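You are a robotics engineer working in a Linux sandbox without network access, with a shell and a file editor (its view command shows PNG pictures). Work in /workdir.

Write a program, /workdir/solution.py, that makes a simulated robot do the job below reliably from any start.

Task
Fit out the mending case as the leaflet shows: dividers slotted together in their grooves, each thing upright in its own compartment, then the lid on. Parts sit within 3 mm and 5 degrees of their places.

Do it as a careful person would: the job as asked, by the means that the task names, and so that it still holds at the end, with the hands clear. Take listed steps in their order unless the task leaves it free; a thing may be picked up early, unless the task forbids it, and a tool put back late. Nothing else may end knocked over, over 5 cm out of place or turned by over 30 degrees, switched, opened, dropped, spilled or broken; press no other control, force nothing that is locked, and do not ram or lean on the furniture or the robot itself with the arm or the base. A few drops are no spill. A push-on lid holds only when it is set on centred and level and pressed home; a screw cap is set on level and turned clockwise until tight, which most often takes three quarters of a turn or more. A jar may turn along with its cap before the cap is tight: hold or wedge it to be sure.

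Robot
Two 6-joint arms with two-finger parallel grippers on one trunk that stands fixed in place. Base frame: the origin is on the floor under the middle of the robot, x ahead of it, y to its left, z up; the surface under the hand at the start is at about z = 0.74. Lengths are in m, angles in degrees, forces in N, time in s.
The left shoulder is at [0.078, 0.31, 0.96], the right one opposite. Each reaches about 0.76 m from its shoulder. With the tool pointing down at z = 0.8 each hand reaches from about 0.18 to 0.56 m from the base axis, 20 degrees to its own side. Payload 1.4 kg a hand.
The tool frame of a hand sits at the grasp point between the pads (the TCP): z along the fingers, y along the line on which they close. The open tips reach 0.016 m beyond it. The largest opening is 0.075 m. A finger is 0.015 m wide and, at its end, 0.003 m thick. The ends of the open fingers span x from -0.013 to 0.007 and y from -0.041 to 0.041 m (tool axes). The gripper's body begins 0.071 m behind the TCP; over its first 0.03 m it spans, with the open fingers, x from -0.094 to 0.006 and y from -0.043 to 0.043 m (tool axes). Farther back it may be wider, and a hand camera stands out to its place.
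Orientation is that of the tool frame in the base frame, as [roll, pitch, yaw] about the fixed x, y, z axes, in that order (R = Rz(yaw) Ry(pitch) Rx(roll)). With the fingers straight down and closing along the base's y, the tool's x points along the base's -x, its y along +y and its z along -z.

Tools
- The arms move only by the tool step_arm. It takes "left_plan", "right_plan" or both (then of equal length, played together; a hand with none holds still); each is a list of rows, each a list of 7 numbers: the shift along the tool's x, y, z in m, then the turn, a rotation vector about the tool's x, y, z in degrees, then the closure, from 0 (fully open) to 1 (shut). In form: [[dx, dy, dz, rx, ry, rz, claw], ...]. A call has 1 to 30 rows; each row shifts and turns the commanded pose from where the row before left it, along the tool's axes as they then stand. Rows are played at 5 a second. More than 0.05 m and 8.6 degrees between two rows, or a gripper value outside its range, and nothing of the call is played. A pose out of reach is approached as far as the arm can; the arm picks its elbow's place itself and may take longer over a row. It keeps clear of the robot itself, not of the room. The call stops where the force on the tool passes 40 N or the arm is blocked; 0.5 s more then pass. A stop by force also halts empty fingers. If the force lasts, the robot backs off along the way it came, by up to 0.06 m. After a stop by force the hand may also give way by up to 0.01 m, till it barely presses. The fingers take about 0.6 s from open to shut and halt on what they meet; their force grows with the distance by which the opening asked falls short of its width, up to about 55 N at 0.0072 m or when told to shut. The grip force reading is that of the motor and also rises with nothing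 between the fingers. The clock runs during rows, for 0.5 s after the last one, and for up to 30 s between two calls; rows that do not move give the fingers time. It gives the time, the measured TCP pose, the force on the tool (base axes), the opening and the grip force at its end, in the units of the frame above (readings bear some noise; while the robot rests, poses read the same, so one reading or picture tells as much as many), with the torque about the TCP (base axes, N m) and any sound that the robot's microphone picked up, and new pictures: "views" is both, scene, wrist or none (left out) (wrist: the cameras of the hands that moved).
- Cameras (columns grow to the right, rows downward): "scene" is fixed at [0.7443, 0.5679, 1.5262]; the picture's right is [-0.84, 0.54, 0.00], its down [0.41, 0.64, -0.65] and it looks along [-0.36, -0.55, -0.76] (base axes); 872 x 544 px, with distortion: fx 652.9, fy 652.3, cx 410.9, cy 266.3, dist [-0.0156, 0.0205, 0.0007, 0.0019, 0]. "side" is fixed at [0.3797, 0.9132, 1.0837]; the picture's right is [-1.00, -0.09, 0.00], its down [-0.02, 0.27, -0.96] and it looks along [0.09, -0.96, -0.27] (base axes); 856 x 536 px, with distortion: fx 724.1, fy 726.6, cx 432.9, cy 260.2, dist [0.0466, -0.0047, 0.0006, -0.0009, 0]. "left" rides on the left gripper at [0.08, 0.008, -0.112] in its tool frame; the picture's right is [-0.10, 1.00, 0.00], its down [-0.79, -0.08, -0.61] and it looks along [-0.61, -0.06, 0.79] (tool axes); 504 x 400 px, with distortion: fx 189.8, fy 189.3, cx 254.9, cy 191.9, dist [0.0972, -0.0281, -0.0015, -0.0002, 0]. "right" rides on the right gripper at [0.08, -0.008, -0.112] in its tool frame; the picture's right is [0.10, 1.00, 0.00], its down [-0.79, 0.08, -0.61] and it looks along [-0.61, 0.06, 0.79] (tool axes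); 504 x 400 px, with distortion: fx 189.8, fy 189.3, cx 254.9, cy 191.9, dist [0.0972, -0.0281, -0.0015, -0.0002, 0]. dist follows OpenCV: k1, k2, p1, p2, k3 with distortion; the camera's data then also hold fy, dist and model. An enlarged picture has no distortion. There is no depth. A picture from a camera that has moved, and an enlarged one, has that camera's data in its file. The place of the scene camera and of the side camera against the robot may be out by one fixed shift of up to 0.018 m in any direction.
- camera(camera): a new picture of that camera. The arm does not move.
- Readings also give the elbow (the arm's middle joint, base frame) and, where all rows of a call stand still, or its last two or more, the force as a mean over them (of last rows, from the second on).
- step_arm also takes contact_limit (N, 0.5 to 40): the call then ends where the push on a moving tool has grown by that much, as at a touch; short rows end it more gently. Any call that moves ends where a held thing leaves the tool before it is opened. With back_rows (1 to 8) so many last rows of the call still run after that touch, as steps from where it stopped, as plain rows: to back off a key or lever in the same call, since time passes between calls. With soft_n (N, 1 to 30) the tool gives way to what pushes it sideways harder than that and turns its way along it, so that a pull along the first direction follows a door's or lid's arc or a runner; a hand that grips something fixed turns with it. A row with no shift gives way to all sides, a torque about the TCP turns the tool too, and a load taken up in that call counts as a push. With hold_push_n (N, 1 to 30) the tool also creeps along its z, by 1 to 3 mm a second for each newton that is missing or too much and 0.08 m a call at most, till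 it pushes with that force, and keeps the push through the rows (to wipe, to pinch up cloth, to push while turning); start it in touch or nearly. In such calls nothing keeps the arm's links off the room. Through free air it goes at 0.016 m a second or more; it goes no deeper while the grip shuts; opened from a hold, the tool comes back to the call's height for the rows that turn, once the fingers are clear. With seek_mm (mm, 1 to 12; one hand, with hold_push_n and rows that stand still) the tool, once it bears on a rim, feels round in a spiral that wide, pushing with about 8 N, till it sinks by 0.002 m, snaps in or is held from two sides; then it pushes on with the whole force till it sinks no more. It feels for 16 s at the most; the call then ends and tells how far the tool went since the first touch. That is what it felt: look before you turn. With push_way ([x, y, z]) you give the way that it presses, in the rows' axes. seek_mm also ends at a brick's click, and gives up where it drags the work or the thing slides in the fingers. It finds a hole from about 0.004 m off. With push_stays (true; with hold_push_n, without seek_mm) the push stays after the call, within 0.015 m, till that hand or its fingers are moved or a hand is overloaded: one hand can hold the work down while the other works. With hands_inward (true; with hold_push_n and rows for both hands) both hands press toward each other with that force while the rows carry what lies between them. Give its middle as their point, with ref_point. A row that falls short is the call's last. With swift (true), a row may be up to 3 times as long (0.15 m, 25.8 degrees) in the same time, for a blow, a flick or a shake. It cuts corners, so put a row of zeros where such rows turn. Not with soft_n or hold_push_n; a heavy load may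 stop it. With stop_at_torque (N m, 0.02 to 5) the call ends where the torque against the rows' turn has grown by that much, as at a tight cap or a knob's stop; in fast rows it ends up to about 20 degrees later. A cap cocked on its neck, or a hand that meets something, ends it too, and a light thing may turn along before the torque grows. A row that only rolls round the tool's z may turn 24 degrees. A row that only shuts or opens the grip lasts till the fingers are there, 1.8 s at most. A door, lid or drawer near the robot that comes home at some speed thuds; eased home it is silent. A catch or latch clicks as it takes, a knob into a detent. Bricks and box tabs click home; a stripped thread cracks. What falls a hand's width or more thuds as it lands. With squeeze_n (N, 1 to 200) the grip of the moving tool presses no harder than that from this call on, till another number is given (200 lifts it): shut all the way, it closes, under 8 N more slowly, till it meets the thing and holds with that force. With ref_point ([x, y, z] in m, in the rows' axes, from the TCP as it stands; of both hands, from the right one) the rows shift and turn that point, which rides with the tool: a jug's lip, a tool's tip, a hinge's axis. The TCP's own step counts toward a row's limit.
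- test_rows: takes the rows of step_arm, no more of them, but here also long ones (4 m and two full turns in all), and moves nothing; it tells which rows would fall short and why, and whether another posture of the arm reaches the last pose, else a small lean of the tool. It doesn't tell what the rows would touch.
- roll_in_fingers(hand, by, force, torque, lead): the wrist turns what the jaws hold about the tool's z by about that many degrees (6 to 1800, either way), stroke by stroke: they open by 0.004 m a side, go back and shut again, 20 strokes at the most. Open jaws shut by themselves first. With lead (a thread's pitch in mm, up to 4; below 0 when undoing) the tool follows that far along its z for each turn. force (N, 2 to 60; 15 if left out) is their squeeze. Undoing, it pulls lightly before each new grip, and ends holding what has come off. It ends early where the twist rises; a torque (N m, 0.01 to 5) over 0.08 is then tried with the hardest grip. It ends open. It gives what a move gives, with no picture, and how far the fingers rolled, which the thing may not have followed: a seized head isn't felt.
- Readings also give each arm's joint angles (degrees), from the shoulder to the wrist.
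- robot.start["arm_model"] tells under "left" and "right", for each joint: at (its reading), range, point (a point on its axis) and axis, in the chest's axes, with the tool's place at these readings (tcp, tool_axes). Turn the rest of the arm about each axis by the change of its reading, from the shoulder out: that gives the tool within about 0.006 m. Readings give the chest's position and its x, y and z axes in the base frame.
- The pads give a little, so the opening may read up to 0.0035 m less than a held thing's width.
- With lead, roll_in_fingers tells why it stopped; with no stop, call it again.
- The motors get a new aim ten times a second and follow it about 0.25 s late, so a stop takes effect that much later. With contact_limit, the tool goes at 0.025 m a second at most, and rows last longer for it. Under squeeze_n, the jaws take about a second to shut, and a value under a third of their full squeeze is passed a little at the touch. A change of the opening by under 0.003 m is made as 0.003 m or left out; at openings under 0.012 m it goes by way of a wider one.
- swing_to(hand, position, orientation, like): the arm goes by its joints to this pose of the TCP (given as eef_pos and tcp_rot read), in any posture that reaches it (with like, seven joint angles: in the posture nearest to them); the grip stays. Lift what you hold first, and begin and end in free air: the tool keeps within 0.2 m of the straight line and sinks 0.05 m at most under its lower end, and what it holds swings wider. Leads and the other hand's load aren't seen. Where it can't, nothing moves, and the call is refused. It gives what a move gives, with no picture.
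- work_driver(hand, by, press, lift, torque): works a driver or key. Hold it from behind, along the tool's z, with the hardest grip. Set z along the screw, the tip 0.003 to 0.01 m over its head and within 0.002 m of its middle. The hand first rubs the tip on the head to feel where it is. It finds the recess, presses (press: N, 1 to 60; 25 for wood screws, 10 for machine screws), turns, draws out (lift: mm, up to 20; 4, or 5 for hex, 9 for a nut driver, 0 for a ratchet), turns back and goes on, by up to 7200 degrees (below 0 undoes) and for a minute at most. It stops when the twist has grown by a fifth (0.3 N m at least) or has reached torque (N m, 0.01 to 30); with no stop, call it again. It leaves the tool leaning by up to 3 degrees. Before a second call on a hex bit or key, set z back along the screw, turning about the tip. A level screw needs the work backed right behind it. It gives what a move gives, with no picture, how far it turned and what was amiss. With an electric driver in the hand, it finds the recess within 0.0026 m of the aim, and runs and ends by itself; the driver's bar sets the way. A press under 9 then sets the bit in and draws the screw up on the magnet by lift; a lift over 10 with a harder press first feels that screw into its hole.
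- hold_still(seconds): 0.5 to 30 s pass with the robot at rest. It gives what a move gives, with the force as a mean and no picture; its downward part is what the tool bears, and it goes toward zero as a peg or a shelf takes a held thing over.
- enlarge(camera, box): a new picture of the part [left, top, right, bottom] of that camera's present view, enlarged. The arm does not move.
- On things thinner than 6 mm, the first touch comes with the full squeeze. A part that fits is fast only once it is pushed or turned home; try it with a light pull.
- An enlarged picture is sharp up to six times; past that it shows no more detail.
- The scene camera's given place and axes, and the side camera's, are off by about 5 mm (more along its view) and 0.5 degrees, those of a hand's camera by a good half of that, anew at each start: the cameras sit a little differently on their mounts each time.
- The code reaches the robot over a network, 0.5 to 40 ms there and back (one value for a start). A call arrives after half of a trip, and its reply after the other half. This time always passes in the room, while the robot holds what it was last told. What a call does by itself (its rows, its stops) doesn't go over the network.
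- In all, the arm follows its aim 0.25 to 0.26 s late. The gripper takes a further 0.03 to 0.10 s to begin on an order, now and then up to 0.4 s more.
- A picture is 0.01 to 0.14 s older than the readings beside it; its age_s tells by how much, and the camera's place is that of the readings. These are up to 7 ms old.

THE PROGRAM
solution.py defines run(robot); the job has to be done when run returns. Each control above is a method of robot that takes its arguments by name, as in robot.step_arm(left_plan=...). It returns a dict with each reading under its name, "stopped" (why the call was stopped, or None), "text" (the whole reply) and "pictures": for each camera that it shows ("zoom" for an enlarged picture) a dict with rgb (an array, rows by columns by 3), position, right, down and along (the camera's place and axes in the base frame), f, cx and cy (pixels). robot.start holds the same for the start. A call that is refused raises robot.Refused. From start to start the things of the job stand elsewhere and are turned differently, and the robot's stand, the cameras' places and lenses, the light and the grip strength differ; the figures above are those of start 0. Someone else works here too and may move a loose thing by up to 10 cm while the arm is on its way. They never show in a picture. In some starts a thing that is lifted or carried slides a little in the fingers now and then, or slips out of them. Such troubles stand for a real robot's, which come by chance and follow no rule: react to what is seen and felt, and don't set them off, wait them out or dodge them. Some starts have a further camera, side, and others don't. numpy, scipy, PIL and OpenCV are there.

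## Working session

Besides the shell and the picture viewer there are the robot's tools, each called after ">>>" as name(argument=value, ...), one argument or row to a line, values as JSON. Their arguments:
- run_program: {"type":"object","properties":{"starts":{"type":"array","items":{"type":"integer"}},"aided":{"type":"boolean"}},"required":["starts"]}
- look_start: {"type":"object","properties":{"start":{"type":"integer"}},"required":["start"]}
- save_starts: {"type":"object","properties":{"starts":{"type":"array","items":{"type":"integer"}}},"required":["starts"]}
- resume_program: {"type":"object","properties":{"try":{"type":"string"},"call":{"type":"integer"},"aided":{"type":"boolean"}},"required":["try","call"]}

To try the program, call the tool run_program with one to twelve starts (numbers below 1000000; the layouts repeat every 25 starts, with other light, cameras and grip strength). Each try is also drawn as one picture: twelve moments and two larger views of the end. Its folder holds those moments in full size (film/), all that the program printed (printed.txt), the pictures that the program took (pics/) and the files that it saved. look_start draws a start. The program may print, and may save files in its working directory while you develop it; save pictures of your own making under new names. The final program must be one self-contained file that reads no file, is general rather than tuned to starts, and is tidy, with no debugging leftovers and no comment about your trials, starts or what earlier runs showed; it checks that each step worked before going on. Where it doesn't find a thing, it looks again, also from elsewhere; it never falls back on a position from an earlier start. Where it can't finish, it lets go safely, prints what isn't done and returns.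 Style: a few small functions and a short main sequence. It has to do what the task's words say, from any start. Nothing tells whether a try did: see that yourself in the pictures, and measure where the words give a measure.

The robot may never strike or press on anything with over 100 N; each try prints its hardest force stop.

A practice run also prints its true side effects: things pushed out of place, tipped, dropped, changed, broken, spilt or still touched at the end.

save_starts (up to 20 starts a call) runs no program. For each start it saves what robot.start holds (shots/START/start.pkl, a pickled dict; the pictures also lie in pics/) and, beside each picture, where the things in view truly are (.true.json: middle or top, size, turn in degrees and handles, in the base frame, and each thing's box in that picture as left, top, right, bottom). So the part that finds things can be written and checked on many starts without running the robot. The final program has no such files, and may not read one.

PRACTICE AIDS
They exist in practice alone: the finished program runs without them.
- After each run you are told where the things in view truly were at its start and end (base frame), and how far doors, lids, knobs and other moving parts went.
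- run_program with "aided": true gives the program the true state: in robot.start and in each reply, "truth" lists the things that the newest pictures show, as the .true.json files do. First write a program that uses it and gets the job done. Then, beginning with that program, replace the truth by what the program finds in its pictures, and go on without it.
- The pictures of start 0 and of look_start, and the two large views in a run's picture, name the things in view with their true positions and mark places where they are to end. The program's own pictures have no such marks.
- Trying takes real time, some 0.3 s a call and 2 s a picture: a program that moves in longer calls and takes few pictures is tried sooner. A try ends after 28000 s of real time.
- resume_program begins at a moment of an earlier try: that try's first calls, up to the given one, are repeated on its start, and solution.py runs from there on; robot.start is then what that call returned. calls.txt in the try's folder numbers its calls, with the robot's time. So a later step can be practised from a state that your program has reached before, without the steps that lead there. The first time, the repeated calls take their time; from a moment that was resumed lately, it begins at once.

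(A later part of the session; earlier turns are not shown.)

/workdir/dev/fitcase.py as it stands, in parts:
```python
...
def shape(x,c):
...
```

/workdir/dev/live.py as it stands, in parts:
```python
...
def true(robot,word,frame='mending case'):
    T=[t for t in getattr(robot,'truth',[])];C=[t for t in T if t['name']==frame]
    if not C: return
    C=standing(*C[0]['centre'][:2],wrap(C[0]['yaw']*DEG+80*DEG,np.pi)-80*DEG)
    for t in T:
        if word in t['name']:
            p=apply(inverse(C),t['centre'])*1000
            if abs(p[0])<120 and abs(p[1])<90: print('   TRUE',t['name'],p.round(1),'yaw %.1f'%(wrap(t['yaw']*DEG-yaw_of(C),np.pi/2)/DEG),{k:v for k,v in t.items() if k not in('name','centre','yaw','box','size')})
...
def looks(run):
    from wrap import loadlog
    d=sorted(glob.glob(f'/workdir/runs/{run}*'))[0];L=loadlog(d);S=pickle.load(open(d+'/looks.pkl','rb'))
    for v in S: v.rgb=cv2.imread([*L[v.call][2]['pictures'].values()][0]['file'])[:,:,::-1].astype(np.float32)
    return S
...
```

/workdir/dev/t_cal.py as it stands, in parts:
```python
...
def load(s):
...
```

```bash
cd /workdir && ls runs/036_start121 | head -60 && for s in 121 103 105 106 107 108 113; do echo == $s; grep -h -E "^(lid|review)" runs/036_start$s/*.txt | head -20; done; cat dev/live.py | head -120
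```

```text
calls.txt
film
film.png
log.pkl
looks.pkl
notes.txt
pics
printed.txt
room_s1.pkl
room_s10.pkl
room_s11.pkl
room_s12.pkl
room_s13.pkl
room_s14.pkl
room_s15.pkl
room_s16.pkl
room_s17.pkl
room_s18.pkl
room_s19.pkl
room_s2.pkl
room_s20.pkl
room_s21.pkl
room_s3.pkl
room_s4.pkl
room_s5.pkl
room_s6.pkl
room_s7.pkl
room_s8.pkl
room_s9.pkl
solution.py
== 121
== 103
== 105
== 106
== 107
== 108
== 113
# development harness: logging, checkpoints
from lib import *
import lib,traceback,time
from wrap import Log
def checkpoint(robot,room,tag,quiet=False):
    n=len(robot.log)-1
    for a in room.arms: a.robot=None
    pickle.dump(room,open(f'room_{tag}.pkl','wb'))
    for a in room.arms: a.robot=robot
    lib.note('cp' if quiet else 'checkpoint',tag,'call',n,'cpu %.0f'%time.process_time(),'real %.0f'%(time.time()-robot.t0))
def restore(robot,path):
    room=pickle.load(open('/workdir/runs/'+path,'rb'))
    for a in room.arms:
        a.robot=robot;a.__dict__.setdefault('skew',np.eye(4))
        if not hasattr(a,'camera'): a.camera=View(start(5)['pictures'][a.name]);a.camera.at=np.eye(4)
    return room
def true(robot,word,frame='mending case'):
    T=[t for t in getattr(robot,'truth',[])];C=[t for t in T if t['name']==frame]
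    if not C: return
    C=standing(*C[0]['centre'][:2],wrap(C[0]['yaw']*DEG+80*DEG,np.pi)-80*DEG)
    for t in T:
        if word in t['name']:
            p=apply(inverse(C),t['centre'])*1000
            if abs(p[0])<120 and abs(p[1])<90: print('   TRUE',t['name'],p.round(1),'yaw %.1f'%(wrap(t['yaw']*DEG-yaw_of(C),np.pi/2)/DEG),{k:v for k,v in t.items() if k not in('name','centre','yaw','box','size')})
def reanchor(robot,a):
    a.lag=np.zeros(6);a.note(robot.swing_to(hand=a.name,position=a.aim[:3,3].tolist(),orientation=Rotation.from_matrix(a.aim[:3,:3]).as_euler('xyz',degrees=True).tolist()))
LOOKS=[]
def record(quiet=('refit','load')):
    """Keeps for each look the view (less its picture) and the bodies as fitted after it."""
    import copy
    old=lib.Arm.look
    def look(a,*p):
        v=old(a,*p);w=copy.copy(v);w.rgb=None;w.live=v;w.call=len(a.robot.log)-1;w.truth=getattr(a.robot,'truth',None);w.arm=a.name;w.bodies=[];w.load=[];LOOKS.append(w);return v
    lib.Arm.look=look
    def hooked(f):
        def hook(room,*a,**k):
            try: return f(room,*a,**k)
            finally:
                for w in LOOKS[-2:]:
                    if w is LOOKS[-1] or w.call==LOOKS[-1].call-1: w.at=w.live.at;w.bodies=[b.placed(b.at.copy()) for b in room.bodies()];w.load=[x.load.name for x in room.arms if x.load]
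                for w in LOOKS[-8:-2]: w.live=None
        return hook
    for n in('refit','refit_load'): setattr(lib,n,hooked(getattr(lib,n)))
    n0=lib.note;F=open('notes.txt','w')
    def note(*a):
        o=sys.stdout;sys.stdout=F;n0('[%d]'%(len(LOOKS)-1),*a);sys.stdout=o
        if a[0] not in quiet and a[0]!='cp': n0(*a)
    lib.note=note
def finish(robot):
    for w in LOOKS: w.live=None
    robot.save();pickle.dump(LOOKS,open('looks.pkl','wb'));print('calls',len(robot.log),'looks',len(LOOKS),'cpu %.0f'%time.process_time(),'real %.0f'%(time.time()-robot.t0))
def looks(run):
    from wrap import loadlog
    d=sorted(glob.glob(f'/workdir/runs/{run}*'))[0];L=loadlog(d);S=pickle.load(open(d+'/looks.pkl','rb'))
    for v in S: v.rgb=cv2.imread([*L[v.call][2]['pictures'].values()][0]['file'])[:,:,::-1].astype(np.float32)
    return S
def overlay(v,names=None,k=2,reach=None):
    names=names or [b.name for b in v.bodies]
    return draw(v,[b for b in v.bodies if b.name in names],[b for b in v.bodies if b.name not in names],k=k,reach=reach)
def versus(robot,room,body):
    """True less estimated middle of a body, in the case's frame."""
    T=robot.truth;C=[t for t in T if t['name']=='mending case']
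    if not C: return None
    y=C[0]['yaw']*DEG;y+=np.pi*round(wrap(yaw_of(room.case.at)-y)/np.pi);C=standing(*C[0]['centre'][:2],y)
    c=np.concatenate([s.corners for s in body.solids]);e=apply(inverse(room.case.at)@body.at,(c.min(0)+c.max(0))/2)
    d=min((apply(inverse(C),t['centre'])-e for t in T if t['name']!='mending case'),key=norm,default=np.ones(3))
    return d/MM if norm(d)<.015 else None
def watch_misfit():
    old=lib.misfit
    def misfit(room,arm,seat,*a,**k):
        m=old(room,arm,seat,*a,**k);d=versus(arm.robot,room,arm.held()[0]);R=seat[:3,:3];n=m@R/MM
        print('  x %.1f y %.1f..%.1f z %.1f..%.1f'%(n[:,0].mean(),n[:,1].min(),n[:,1].max(),n[:,2].min(),n[:,2].max()),'' if d is None else 'true-est %s'%(d@R).round(1));return m
    lib.misfit=misfit
def hooks(robot):
    """Checkpoints after each step and at each trouble."""
    n=[0]
    def hooked(f):
        def hook(room,*a):
            n[0]+=1;k=n[0]
            try: f(room,*a)
            except Trouble as e:
                print('TROUBLE',f.__name__,*[x for x in a if isinstance(x,str)],'look',len(LOOKS)-1);checkpoint(robot,room,f't{k}');raise
            lib.note('cp',f.__name__,*[x for x in a if isinstance(x,str)]);checkpoint(robot,room,f's{k}',True)
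        return hook
    for name in('survey','draw_case','slot_in','stow','shut','take_stock','back_off','recentre'): setattr(lib,name,hooked(getattr(lib,name)))
```

View /workdir/runs/036_start121/film.png

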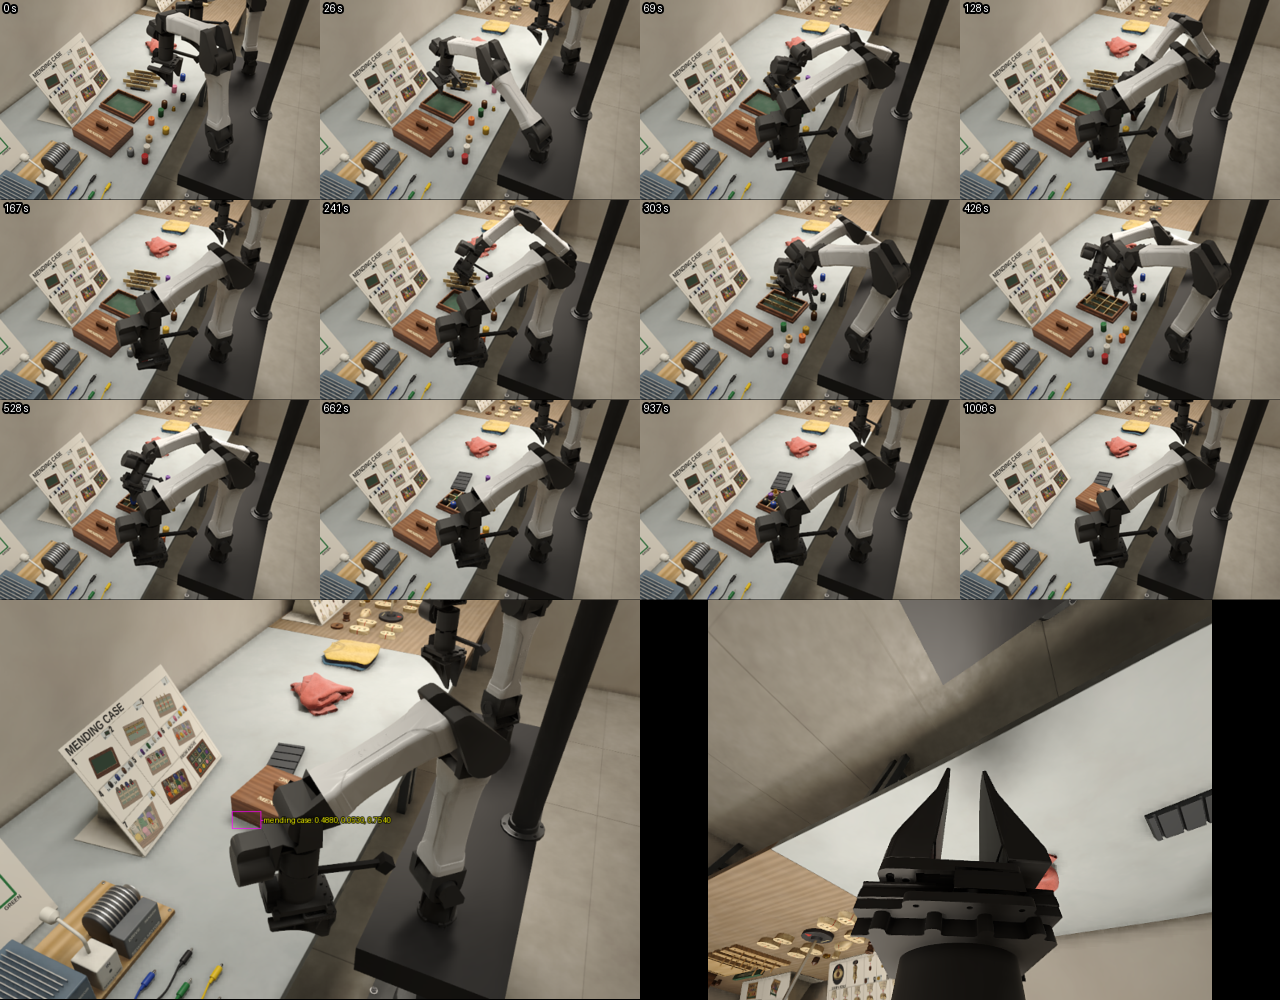

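```bash
cd /workdir && for s in 121 103 105 106 107 108 113; do echo == $s; grep -h -E "\] (lid|review)" runs/036_start$s/notes.txt | awk '{printf "%s | ", $0} END {print ""}' | sed 's/\[[0-9]*\] //g; s/review //g; s/  */ /g'; done; dev/py dev/an_notes.py 036 | tail -40
```

```text
== 121
grey wool [-0.599 -0.758 0. ] 0.81 | brown wool [-1.3 1.1 0. ] 0.79 | blue wool [0.532 0.207 0. ] 0.84 | black wool [-0.728 0.076 0. ] 0.82 | red button tube [ 0.799 -0.604 0. ] 0.66 | white button tube [0.827 0.658 0. ] 0.63 | green button tube [-0.666 0.198 0. ] 0.57 | needle case [-1.6 0.3 0. ] 0.59 | pin pot [0.044 0.399 0. ] 0.67 | wax [0.542 0.849 0. ] 0.63 | chalk [0.481 0.733 0. ] 0.46 | stand [0.215 0.174 0. ] 0.60 | thimble [0.233 0.714 0. ] 0.66 | lid [-0.06 0.976 0.353] [ 0.091 -0.012 -0.045] 1.00 | 
== 103
grey wool [ 0.429 -0.708 0. ] 0.80 | brown wool [-0.582 -0.471 0. ] 0.78 | blue wool [-0.111 0.636 0. ] 0.75 | black wool [-1.4 -0.1 0. ] 0.83 | red button tube [-0.179 0.531 0. ] 0.67 | white button tube [-0.261 0.924 0. ] 0.58 | green button tube [-0.2 -1. 0. ] 0.52 | needle case [ 0.3 -1.2 0. ] 0.43 | pin pot [-0.531 -0.781 0. ] 0.38 | wax [-1.2 -0.6 0. ] 0.52 | chalk [0.129 0.083 0. ] 0.63 | stand [1.2 0.2 0. ] 0.59 | thimble [-1. -0.4 0. ] 0.56 | lid [-0.11 0.066 0.461] [-0.287 0.067 0.137] 0.98 | 
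== 105
grey wool [-0.783 0.511 0. ] 0.79 | brown wool [-0.103 0.961 0. ] 0.80 | blue wool [-0.346 0.053 0. ] 0.78 | black wool [ 0.276 -0.496 0. ] 0.86 | red button tube [-0.6 1.5 0. ] 0.73 | white button tube [0.034 0.443 0. ] 0.58 | green button tube [-0.1 -1.1 0. ] 0.51 | needle case [0.741 0.081 0. ] 0.39 | pin pot [0.951 0.274 0. ] 0.55 | wax [0.253 0.285 0. ] 0.64 | chalk [0.835 0.839 0. ] 0.46 | stand [-0.191 -0.446 0. ] 0.54 | thimble [ 0.25 -0.597 0. ] 0.49 | lid [0.3 0.9 1.4] [-0.071 0.056 0.134] 1.00 | 
== 106
grey wool [-0.444 0.326 0. ] 0.82 | brown wool [-0.302 0.798 0. ] 0.84 | blue wool [-0.11 -0.893 0. ] 0.83 | black wool [-0.986 0.727 0. ] 0.82 | red button tube [-0.561 -0.103 0. ] 0.79 | white button tube [0.209 0.865 0. ] 0.65 | green button tube [-1.1 0.5 0. ] 0.54 | needle case [-0.48 -0.163 0. ] 0.45 | pin pot [-0.883 -0.289 0. ] 0.61 | wax [0.212 0.43 0. ] 0.62 | chalk [-0.424 0.848 0. ] 0.71 | stand [0.019 0.447 0. ] 0.81 | thimble [-0.195 -0.026 0. ] 0.66 | lid [-0.1 0. 1.2] [-0.071 0.002 0.024] 0.99 | 
== 107
grey wool [0.991 0.718 0. ] 0.86 | brown wool [ 0.246 -0.347 0. ] 0.81 | blue wool [-0.542 -0.213 0. ] 0.85 | black wool [-0.376 -0.385 0. ] 0.78 | red button tube [0.652 0.048 0. ] 0.68 | white button tube [-0.619 0.622 0. ] 0.63 | green button tube [-0.487 0.091 0. ] 0.52 | needle case [0.251 0.024 0. ] 0.45 | pin pot [0.4 1.4 0. ] 0.46 | wax [-0.06 -0.817 0. ] 0.56 | chalk [-0.6 0.554 0. ] 0.42 | stand [-0.917 0.954 0. ] 0.66 | thimble [ 0.481 -0.075 0. ] 0.53 | lid [-0.1 0.252 0.731] [-0.046 0.06 -0.067] 0.92 | 
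== 108
grey wool [0.9 1. 0. ] 0.86 | brown wool [ 0.193 -0.23 0. ] 0.84 | blue wool [ 0.6 -1.6 0. ] 0.81 | black wool [-0.155 0.316 0. ] 0.71 | red button tube [ 0. -1.2 0. ] 0.68 | white button tube [-0.906 -0.461 0. ] 0.54 | green button tube [-1.4 -0.3 0. ] 0.55 | needle case [-0.919 -0.664 0. ] 0.37 | pin pot [0.05 0.234 0. ] 0.63 | wax [ 0.661 -0.094 0. ] 0.68 | chalk [-0.821 0.799 0. ] 0.55 | stand [-0.128 -0.384 0. ] 0.57 | thimble [0.933 0.316 0. ] 0.59 | lid [-0.433 0.237 0.304] [-0.055 -0.049 0.129] 1.00 | 
== 113
grey wool [1.1 0.8 0. ] 0.79 | brown wool [-0.636 0.183 0. ] 0.77 | blue wool [-1. 0. 0.] 0.70 | black wool [-0.6 -1.2 0. ] 0.81 | red button tube [-0.664 -0.063 0. ] 0.78 | white button tube [0.668 0.202 0. ] 0.60 | green button tube [ 0.026 -0.537 0. ] 0.45 | needle case [ 1.8 -0.9 0. ] 0.45 | pin pot [0.123 0.654 0. ] 0.44 | wax [-0.272 -0.896 0. ] 0.46 | chalk [-0.281 0.327 0. ] 0.44 | stand [ 1.2 -0.1 0. ] 0.52 | thimble [0.051 0.756 0. ] 0.60 | lid [-0.326 0.65 0.533] [0.165 0.087 0.016] 1.00 | 
036_start103 placings 16 landings 9 worst black wool 1.4
036_start105 placings 15 landings 9 worst red button tube 1.6
036_start106 placings 13 landings 15 worst black wool 1.2
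036_start107 placings 15 landings 14 worst pin pot 1.5
036_start108 placings 22 landings 8 worst blue wool 1.7
036_start113 placings 20 landings 21 worst needle case 2.0
036_start121 placings 16 landings 6 worst brown wool 1.7
seek  lid 0.53/0.68;  rack 0.53/0.73;  grey wool 0.61/0.85;  brown wool 0.81/0.86;  blue wool 0.35/0.63;  black wool 0.65/0.84;  red button tube 0.54/0.65;  white button tube 0.68/0.80;  green button tube 0.57/0.76;  needle case 0.65/0.68;  pin pot 0.51/0.64;  wax 0.64/0.76;  chalk 0.54/0.70;  stand 0.69/0.76;  thimble 0.28/0.50;
refit  grey wool 0.67/0.91;  blue wool 0.69/0.89;  green button tube 0.65/0.79;  needle case 0.00/0.63;  pin pot 0.56/0.77;  thimble 0.25/0.70;  case 0.61/0.82;  rack 0.56/0.76;  brown wool 0.75/0.91;  black wool 0.72/0.91;  red button tube 0.42/0.69;  white button tube 0.64/0.77;  wax 0.61/0.82;  chalk 0.48/0.63;  stand 0.57/0.72;  lid 0.41/0.66;
load  wool 0.54/0.86;  tube 0.68/0.94;  case 0.54/0.90;  pot 0.82/0.88;  thimble 0.83/1.00;  divider 0.56/0.78;  wax 0.76/0.95;  chalk 0.79/0.88;  stand 0.69/0.89;  lid 0.66/0.82;
stood  grey wool 0.48/0.68;  brown wool 0.56/0.76;  blue wool 0.73/0.80;  black wool 0.63/0.80;  red button tube 0.53/0.63;  white button tube 0.45/0.53;  green button tube 0.47/0.53;  needle case 0.34/0.44;  pin pot 0.40/0.49;  wax 0.46/0.60;  chalk 0.42/0.49;  stand 0.46/0.51;  thimble 0.46/0.50;
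review  grey wool 0.79/0.81;  brown wool 0.77/0.80;  blue wool 0.70/0.81;  black wool 0.71/0.82;  red button tube 0.66/0.68;  white button tube 0.54/0.60;  green button tube 0.45/0.52;  needle case 0.37/0.45;  pin pot 0.38/0.55;  wax 0.46/0.62;  chalk 0.42/0.46;  stand 0.52/0.59;  thimble 0.49/0.59;
```

```bash
cd /workdir && cat runs/036_start121/calls.txt | tail -8; cat runs/036_start121/printed.txt; ls runs/036_start121/film; ls runs/036_start121/pics | tail; ls start0 start0/pics
```

```text
509 988.4 s step_arm
510 990.4 s step_arm
511 992.3 s step_arm
512 992.4 s enlarge
513 998.8 s step_arm
514 999.5 s swing_to
515 1005.2 s step_arm
516 1006.0 s swing_to
calls 517 looks 165 cpu 141 real 898
00_0s.png
01_26s.png
02_69s.png
03_128s.png
04_167s.png
05_241s.png
06_303s.png
07_426s.png
08_528s.png
09_662s.png
10_937s.png
11_1006s.png
544_zoom.json
544_zoom.png
549_zoom.json
549_zoom.png
553_zoom.json
553_zoom.png
556_zoom.json
556_zoom.png
561_zoom.json
561_zoom.png
start0:
pics

start0/pics:
000_left.json
000_left.png
000_right.json
000_right.png
000_scene.json
000_scene.png
000_side.json
000_side.png
```

```bash
cd /workdir && ls shots | head -50 | tr '\n' ' '; ls view | head -80 | tr '\n' ' '; dev/py - <<'EOF'
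import json,glob
out=[]
for s in range(25):
    for f in glob.glob(f'/workdir/shots/{s}/pics/*.true.json'):
        T=json.load(open(f))
        T=T if isinstance(T,list) else T.get('things',T)
        c=[t for t in T if t['name']=='mending case']
        if c: out.append((s,c[0]['yaw'] if 'yaw' in c[0] else c[0]));break
print(out)
EOF
```

```text
0 1 10 11 12 13 14 15 16 17 18 19 2 20 21 22 23 24 25 26 27 28 29 3 30 31 32 33 34 35 36 37 38 39 4 5 6 7 8 9 a.png b.png c.png c1.png c2.png c3.png c4.png m.png [(0, -91.0), (1, -87.0), (2, 93.0), (3, -89.0), (4, 170.0), (5, -81.0), (6, -77.0), (7, -84.0), (8, -97.0), (9, -172.0), (10, -90.0), (11, -79.0), (12, -92.0), (13, -84.0), (14, -100.0), (15, -96.0), (16, -86.0), (17, -89.0), (18, -91.0), (19, -87.0), (20, -93.0), (21, -8.0), (22, 6.0), (23, -95.0), (24, -90.0)]
```

>>> look_start(
  start=21,
)

```text
t: 0.0
left_eef_pos: [0.3183, 0.0945, 0.9595]
left_tcp_rot: [-180.0, -0.4, 179.8]
left_ft_force: [0.3, 0.2, 0.1]
left_wrist_torque: [0.04, -0.01, -0.02]
left_gripper_width: 0.0749
left_grasp_force: 0.1
left_joint angles: [34.1, 21.0, 0.0, 84.3, 75.0, 89.8, 33.9]
left_elbow: [0.155, 0.2362, 1.2059]
right_eef_pos: [0.3775, -0.1976, 0.9584]
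right_tcp_rot: [179.7, 0.0, 179.9]
right_ft_force: [-0.5, -0.3, 0.2]
right_wrist_torque: [0.0, 0.0, 0.02]
right_gripper_width: 0.0749
right_grasp_force: 0.0
right_joint angles: [15.7, 23.0, 0.0, 81.8, 75.2, 89.7, 15.8]
right_elbow: [0.1792, -0.2671, 1.2029]
chest position: [0.0002, -0.0, 0.9599]
chest axes: [[1.0, 0.0, 0.0], [0.0, 1.0, 0.0], [0.0, 0.0, 1.0]]
pictures: runs/037_start21/pics/000_scene.png, runs/037_start21/pics/000_right.png, runs/037_start21/pics/000_left.png, runs/037_start21/pics/000_side.png
```

View /workdir/runs/037_start21/pics/000_scene.png

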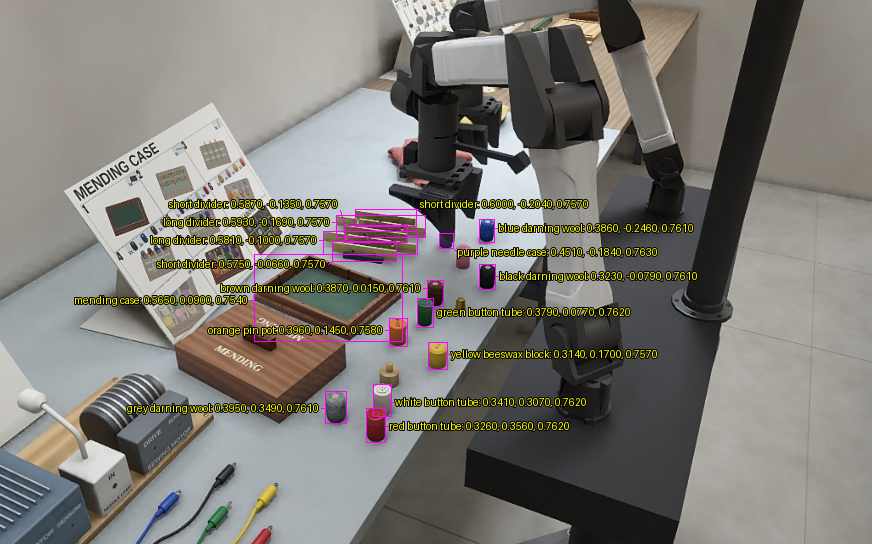

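>>> look_start(
  start=2,
)

```text
t: 0.0
left_eef_pos: [0.3436, 0.1957, 0.9586]
left_tcp_rot: [-179.9, 0.1, -179.8]
left_ft_force: [0.5, -0.3, -0.1]
left_wrist_torque: [0.0, 0.03, -0.01]
left_gripper_width: 0.0749
left_grasp_force: 0.0
left_joint angles: [17.6, 15.7, 0.0, 91.5, 72.6, 89.9, 17.8]
left_elbow: [0.1469, 0.2721, 1.2139]
right_eef_pos: [0.2761, -0.4398, 0.9572]
right_tcp_rot: [-179.3, 0.0, 179.9]
right_ft_force: [0.5, 0.7, 0.4]
right_wrist_torque: [-0.01, 0.0, 0.01]
right_gripper_width: 0.0749
right_grasp_force: 0.1
right_joint angles: [-27.9, 5.0, 0.0, 104.6, 70.1, 90.6, -27.8]
right_elbow: [0.0979, -0.3199, 1.2228]
chest position: [0.0, -0.0001, 0.9599]
chest axes: [[1.0, 0.0, 0.0], [0.0, 1.0, 0.0], [0.0, 0.0, 1.0]]
pictures: runs/038_start2/pics/000_scene.png, runs/038_start2/pics/000_right.png, runs/038_start2/pics/000_left.png, runs/038_start2/pics/000_side.png
```

View /workdir/runs/038_start2/pics/000_scene.png

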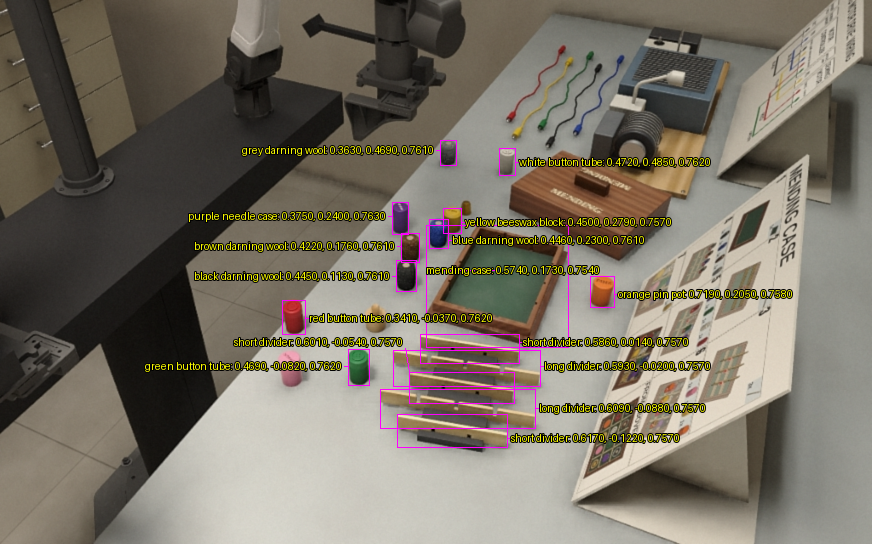

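```bash
cd /workdir && ls runs | head -80 | tr '\n' ' '; cat shots/2/pics/000_scene.true.json | head -40; ls runs/001*/ runs/001*/pics runs/002*/pics 2>/dev/null | head -60
```

```text
003_start1 004_start1 005_start1 006_start18 007_start18 008_start0 008_start12 008_start20 009_start0 009_start12 010_start0 010_start10 010_start12 010_start19 010_start2 010_start21 011_start1 011_start14 011_start17 011_start4 012_start3 013_start5 014_start5 015_start5 016_start5 017_start5 018_start5 019_start5 020_start5 021_start5 022_start5 023_start5 024_start5 025_start5 026_start5 027_start5 028_start5 029_start5 030_start0 030_start1 030_start14 030_start2 031_start3 031_start4 031_start6 031_start7 031_start8 031_start9 032_start9 033_start110 033_start111 033_start112 033_start113 033_start115 033_start116 034_start110 034_start112 034_start117 034_start118 034_start119 034_start120 035_start100 035_start101 035_start102 035_start103 035_start104 035_start109 035_start114 035_start121 035_start122 035_start123 035_start124 036_start103 036_start105 036_start106 036_start107 036_start108 036_start113 036_start121 037_start21 {"time_s": 0.0, "things": [{"name": "mending case", "centre": [0.574, 0.173, 0.754], "size": [0.216, 0.156, 0.028], "yaw": 93.0, "tilt": 0, "foot_top_z": [0.74, 0.768], "box": [426, 225, 568, 347]}, {"name": "long divider", "centre": [0.593, -0.02, 0.757], "size": [0.193, 0.004, 0.022], "yaw": -167.0, "tilt": 0, "foot_top_z": [0.746, 0.768], "box": [393, 350, 540, 386]}, {"name": "long divider", "centre": [0.609, -0.088, 0.757], "size": [0.193, 0.004, 0.022], "yaw": -167.0, "tilt": 0, "foot_top_z": [0.746, 0.768], "box": [380, 389, 535, 428]}, {"name": "short divider", "centre": [0.586, 0.014, 0.757], "size": [0.133, 0.004, 0.022], "yaw": -167.0, "tilt":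 0, "foot_top_z": [0.746, 0.768], "box": [420, 334, 519, 363]}, {"name": "short divider", "centre": [0.601, -0.054, 0.757], "size": [0.133, 0.004, 0.022], "yaw": -167.0, "tilt": 0, "foot_top_z": [0.746, 0.768], "box": [409, 372, 514, 403]}, {"name": "short divider", "centre": [0.617, -0.122, 0.757], "size": [0.133, 0.004, 0.022], "yaw": -167.0, "tilt": 0, "foot_top_z": [0.746, 0.768], "box": [397, 414, 507, 447]}, {"name": "grey darning wool", "centre": [0.363, 0.469, 0.761], "size": [0.029, 0.028, 0.042], "yaw": 166.0, "tilt": 0, "foot_top_z": [0.74, 0.782], "box": [440, 140, 456, 165]}, {"name": "brown darning wool", "centre": [0.422, 0.176, 0.761], "size": [0.029, 0.028, 0.042], "yaw": -122.0, "tilt": 0, "foot_top_z": [0.74, 0.782], "box": [401, 233, 419, 262]}, {"name": "blue darning wool", "centre": [0.446, 0.23, 0.761], "size": [0.029, 0.028, 0.042], "yaw": 170.0, "tilt": 0, "foot_top_z": [0.74, 0.782], "box": [429, 219, 448, 248]}, {"name": "black darning wool", "centre": [0.445, 0.113, 0.761], "size": [0.029, 0.028, 0.042], "yaw": 122.0, "tilt": 0, "foot_top_z": [0.74, 0.782], "box": [396, 260, 416, 291]}, {"name": "red button tube", "centre": [0.341, -0.037, 0.762], "size": [0.027, 0.027, 0.044], "yaw": 63.0, "tilt": 0, "foot_top_z": [0.74, 0.784], "box": [282, 300, 305, 334]}, {"name": "white button tube", "centre": [0.472, 0.485, 0.762], "size": [0.027, 0.027, 0.044], "yaw": 127.0, "tilt": 0, "foot_top_z": [0.74, 0.784], "box": [499, 148, 515, 175]}, {"name": "green button tube", "centre": [0.469, -0.082, 0.762], "size": [0.027, 0.027, 0.044], "yaw": -67.0, "tilt": 0, "foot_top_z": [0.74, 0.784], "box": [348, 349, 369, 385]}, {"name": "purple needle case", "centre": [0.375, 0.24, 0.763], "size": [0.027, 0.027, 0.046], "yaw": 132.0, "tilt": 0, "foot_top_z": [0.74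, 0.786], "box": [392, 202, 408, 234]}, {"name": "orange pin pot", "centre": [0.719, 0.205, 0.758], "size": [0.03, 0.03, 0.037], "yaw": 6.0, "tilt": 0, "foot_top_z": [0.74, 0.777], "box": [590, 276, 614, 307]}, {"name": "yellow beeswax block", "centre": [0.45, 0.279, 0.757], "size": [0.03, 0.03, 0.035], "yaw": -175.0, "tilt": 0, "foot_top_z": [0.74, 0.775], "box": [443, 208, 461, 233]}]}
```

```bash
cd /workdir && ls runs/003_start1/pics runs/004_start1/pics | head -60; ls pics | head -30
```

```text
runs/003_start1/pics:
000_left.json
000_left.png
000_right.json
000_right.png
000_scene.json
000_scene.png
000_side.json
000_side.png
001_zoom.json
001_zoom.png
002_zoom.json
002_zoom.png
003_zoom.json
003_zoom.png
004_zoom.json
004_zoom.png
005_zoom.json
005_zoom.png
006_zoom.json
006_zoom.png
007_zoom.json
007_zoom.png
008_zoom.json
008_zoom.png
009_zoom.json
009_zoom.png
010_zoom.json
010_zoom.png
011_zoom.json
011_zoom.png
012_zoom.json
012_zoom.png
013_zoom.json
013_zoom.png
014_zoom.json
014_zoom.png
015_zoom.json
015_zoom.png
016_zoom.json
016_zoom.png

runs/004_start1/pics:
000_left.json
000_left.png
000_right.json
000_right.png
000_scene.json
000_scene.png
000_side.json
000_side.png
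```

```bash
cd /workdir && dev/py - <<'EOF'
import cv2,glob,numpy as np
fs=sorted(glob.glob('/workdir/runs/003_start1/pics/*zoom.png'))
ims=[cv2.resize(cv2.imread(f),(400,300)) for f in fs]
for i,m in enumerate(ims): cv2.putText(m,str(i+1),(5,20),0,0.7,(0,0,255),2)
cv2.imwrite('/workdir/view/m.png',np.vstack([np.hstack(ims[i:i+4]) for i in range(0,16,4)]))
EOF
```

```text
(no output)
```

View /workdir/view/m.png

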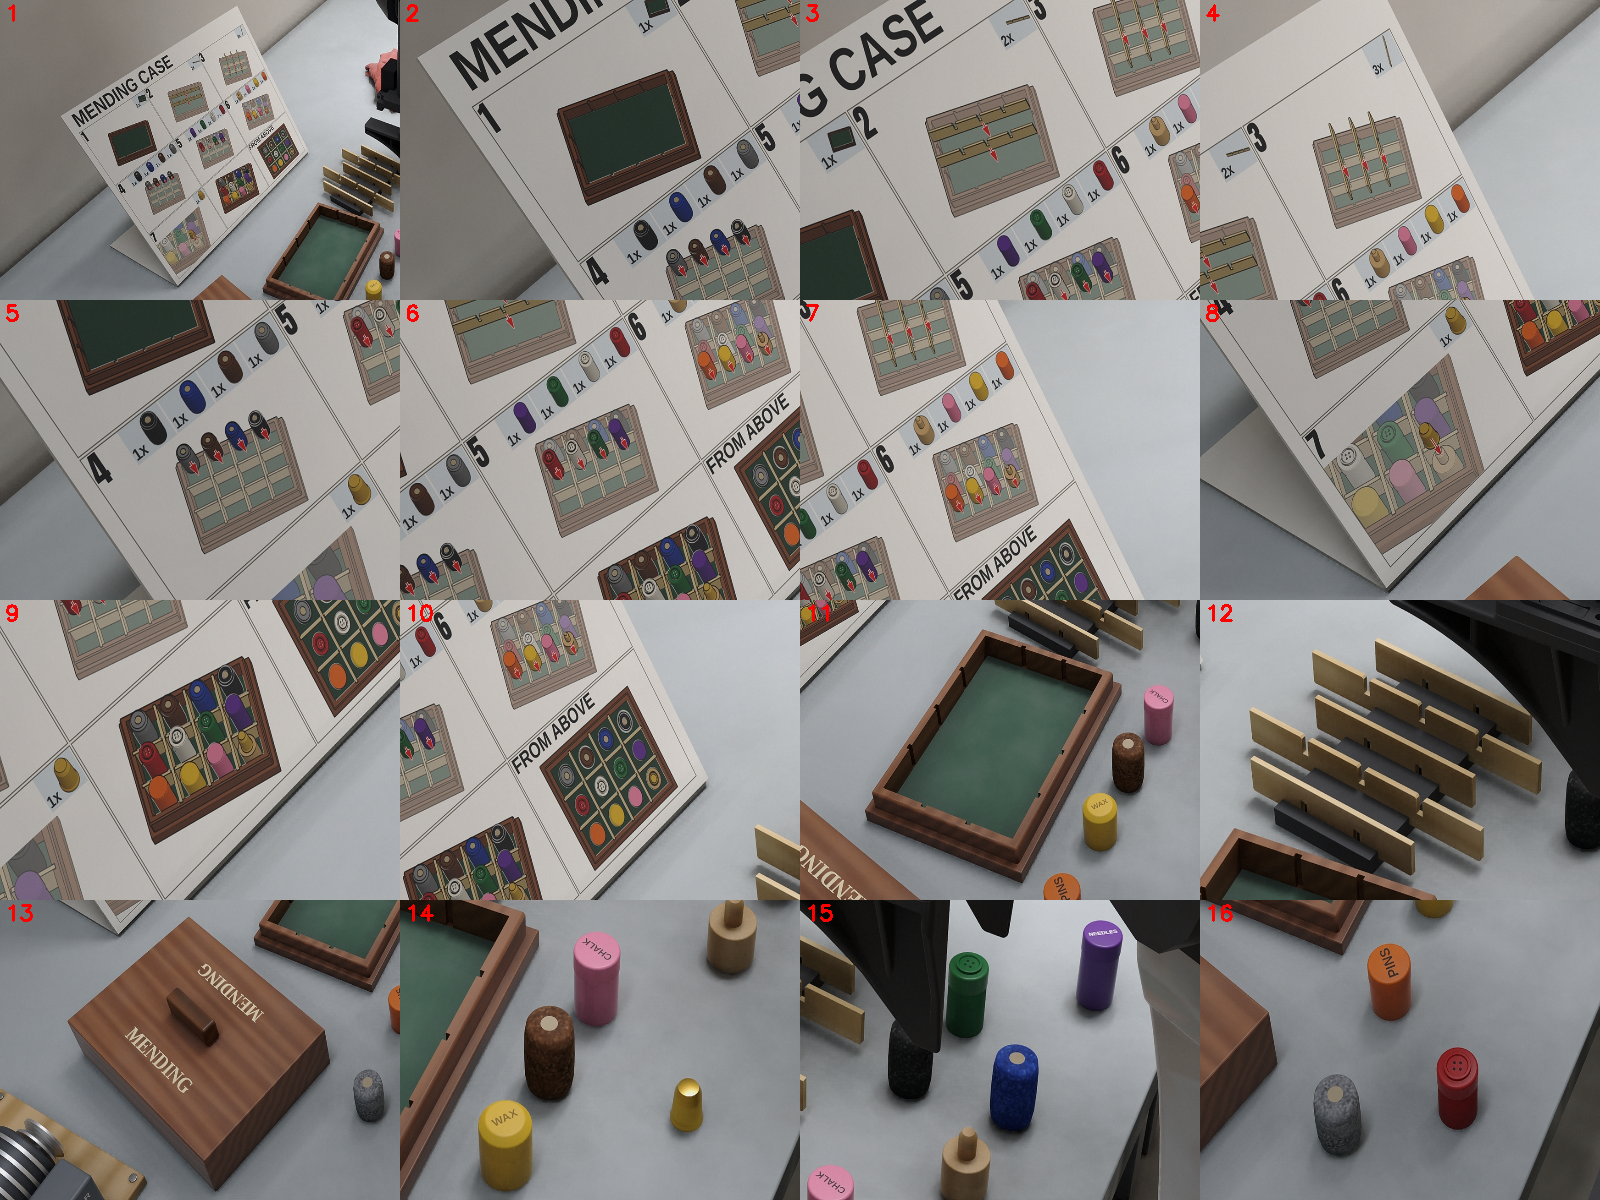

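```bash
cd /workdir && dev/py - <<'EOF'
from live import *
import glob,cv2
tiles=[]
runs=sorted(glob.glob('/workdir/runs/03[3456]_start*'))
seen={}
for r in runs:
    s=int(r.split('start')[1])%25
    seen[s]=r
for s,r in sorted(seen.items()):
    S=looks(r.split('/')[-1])[:20]
    best=None
    for v in S:
        if v.rgb.shape[1]!=504: continue
        # the leaflet: bright white area with many saturated small spots
        g=v.rgb.mean(2);top=g[:150]
        sc=(np.abs(cv2.Laplacian(top,cv2.CV_32F))>25).sum()
        if best is None or sc>best[0]: best=(sc,v)
    im=best[1].rgb[:200,:,::-1].astype(np.uint8).copy()
    cv2.putText(im,str(s),(5,190),0,0.7,(0,0,255),2);tiles.append(im)
while len(tiles)%4: tiles.append(tiles[0]*0)
cv2.imwrite('/workdir/view/m.png',np.vstack([np.hstack(tiles[i:i+4]) for i in range(0,len(tiles),4)]))
print(len(seen))
EOF
```

```text
25
```

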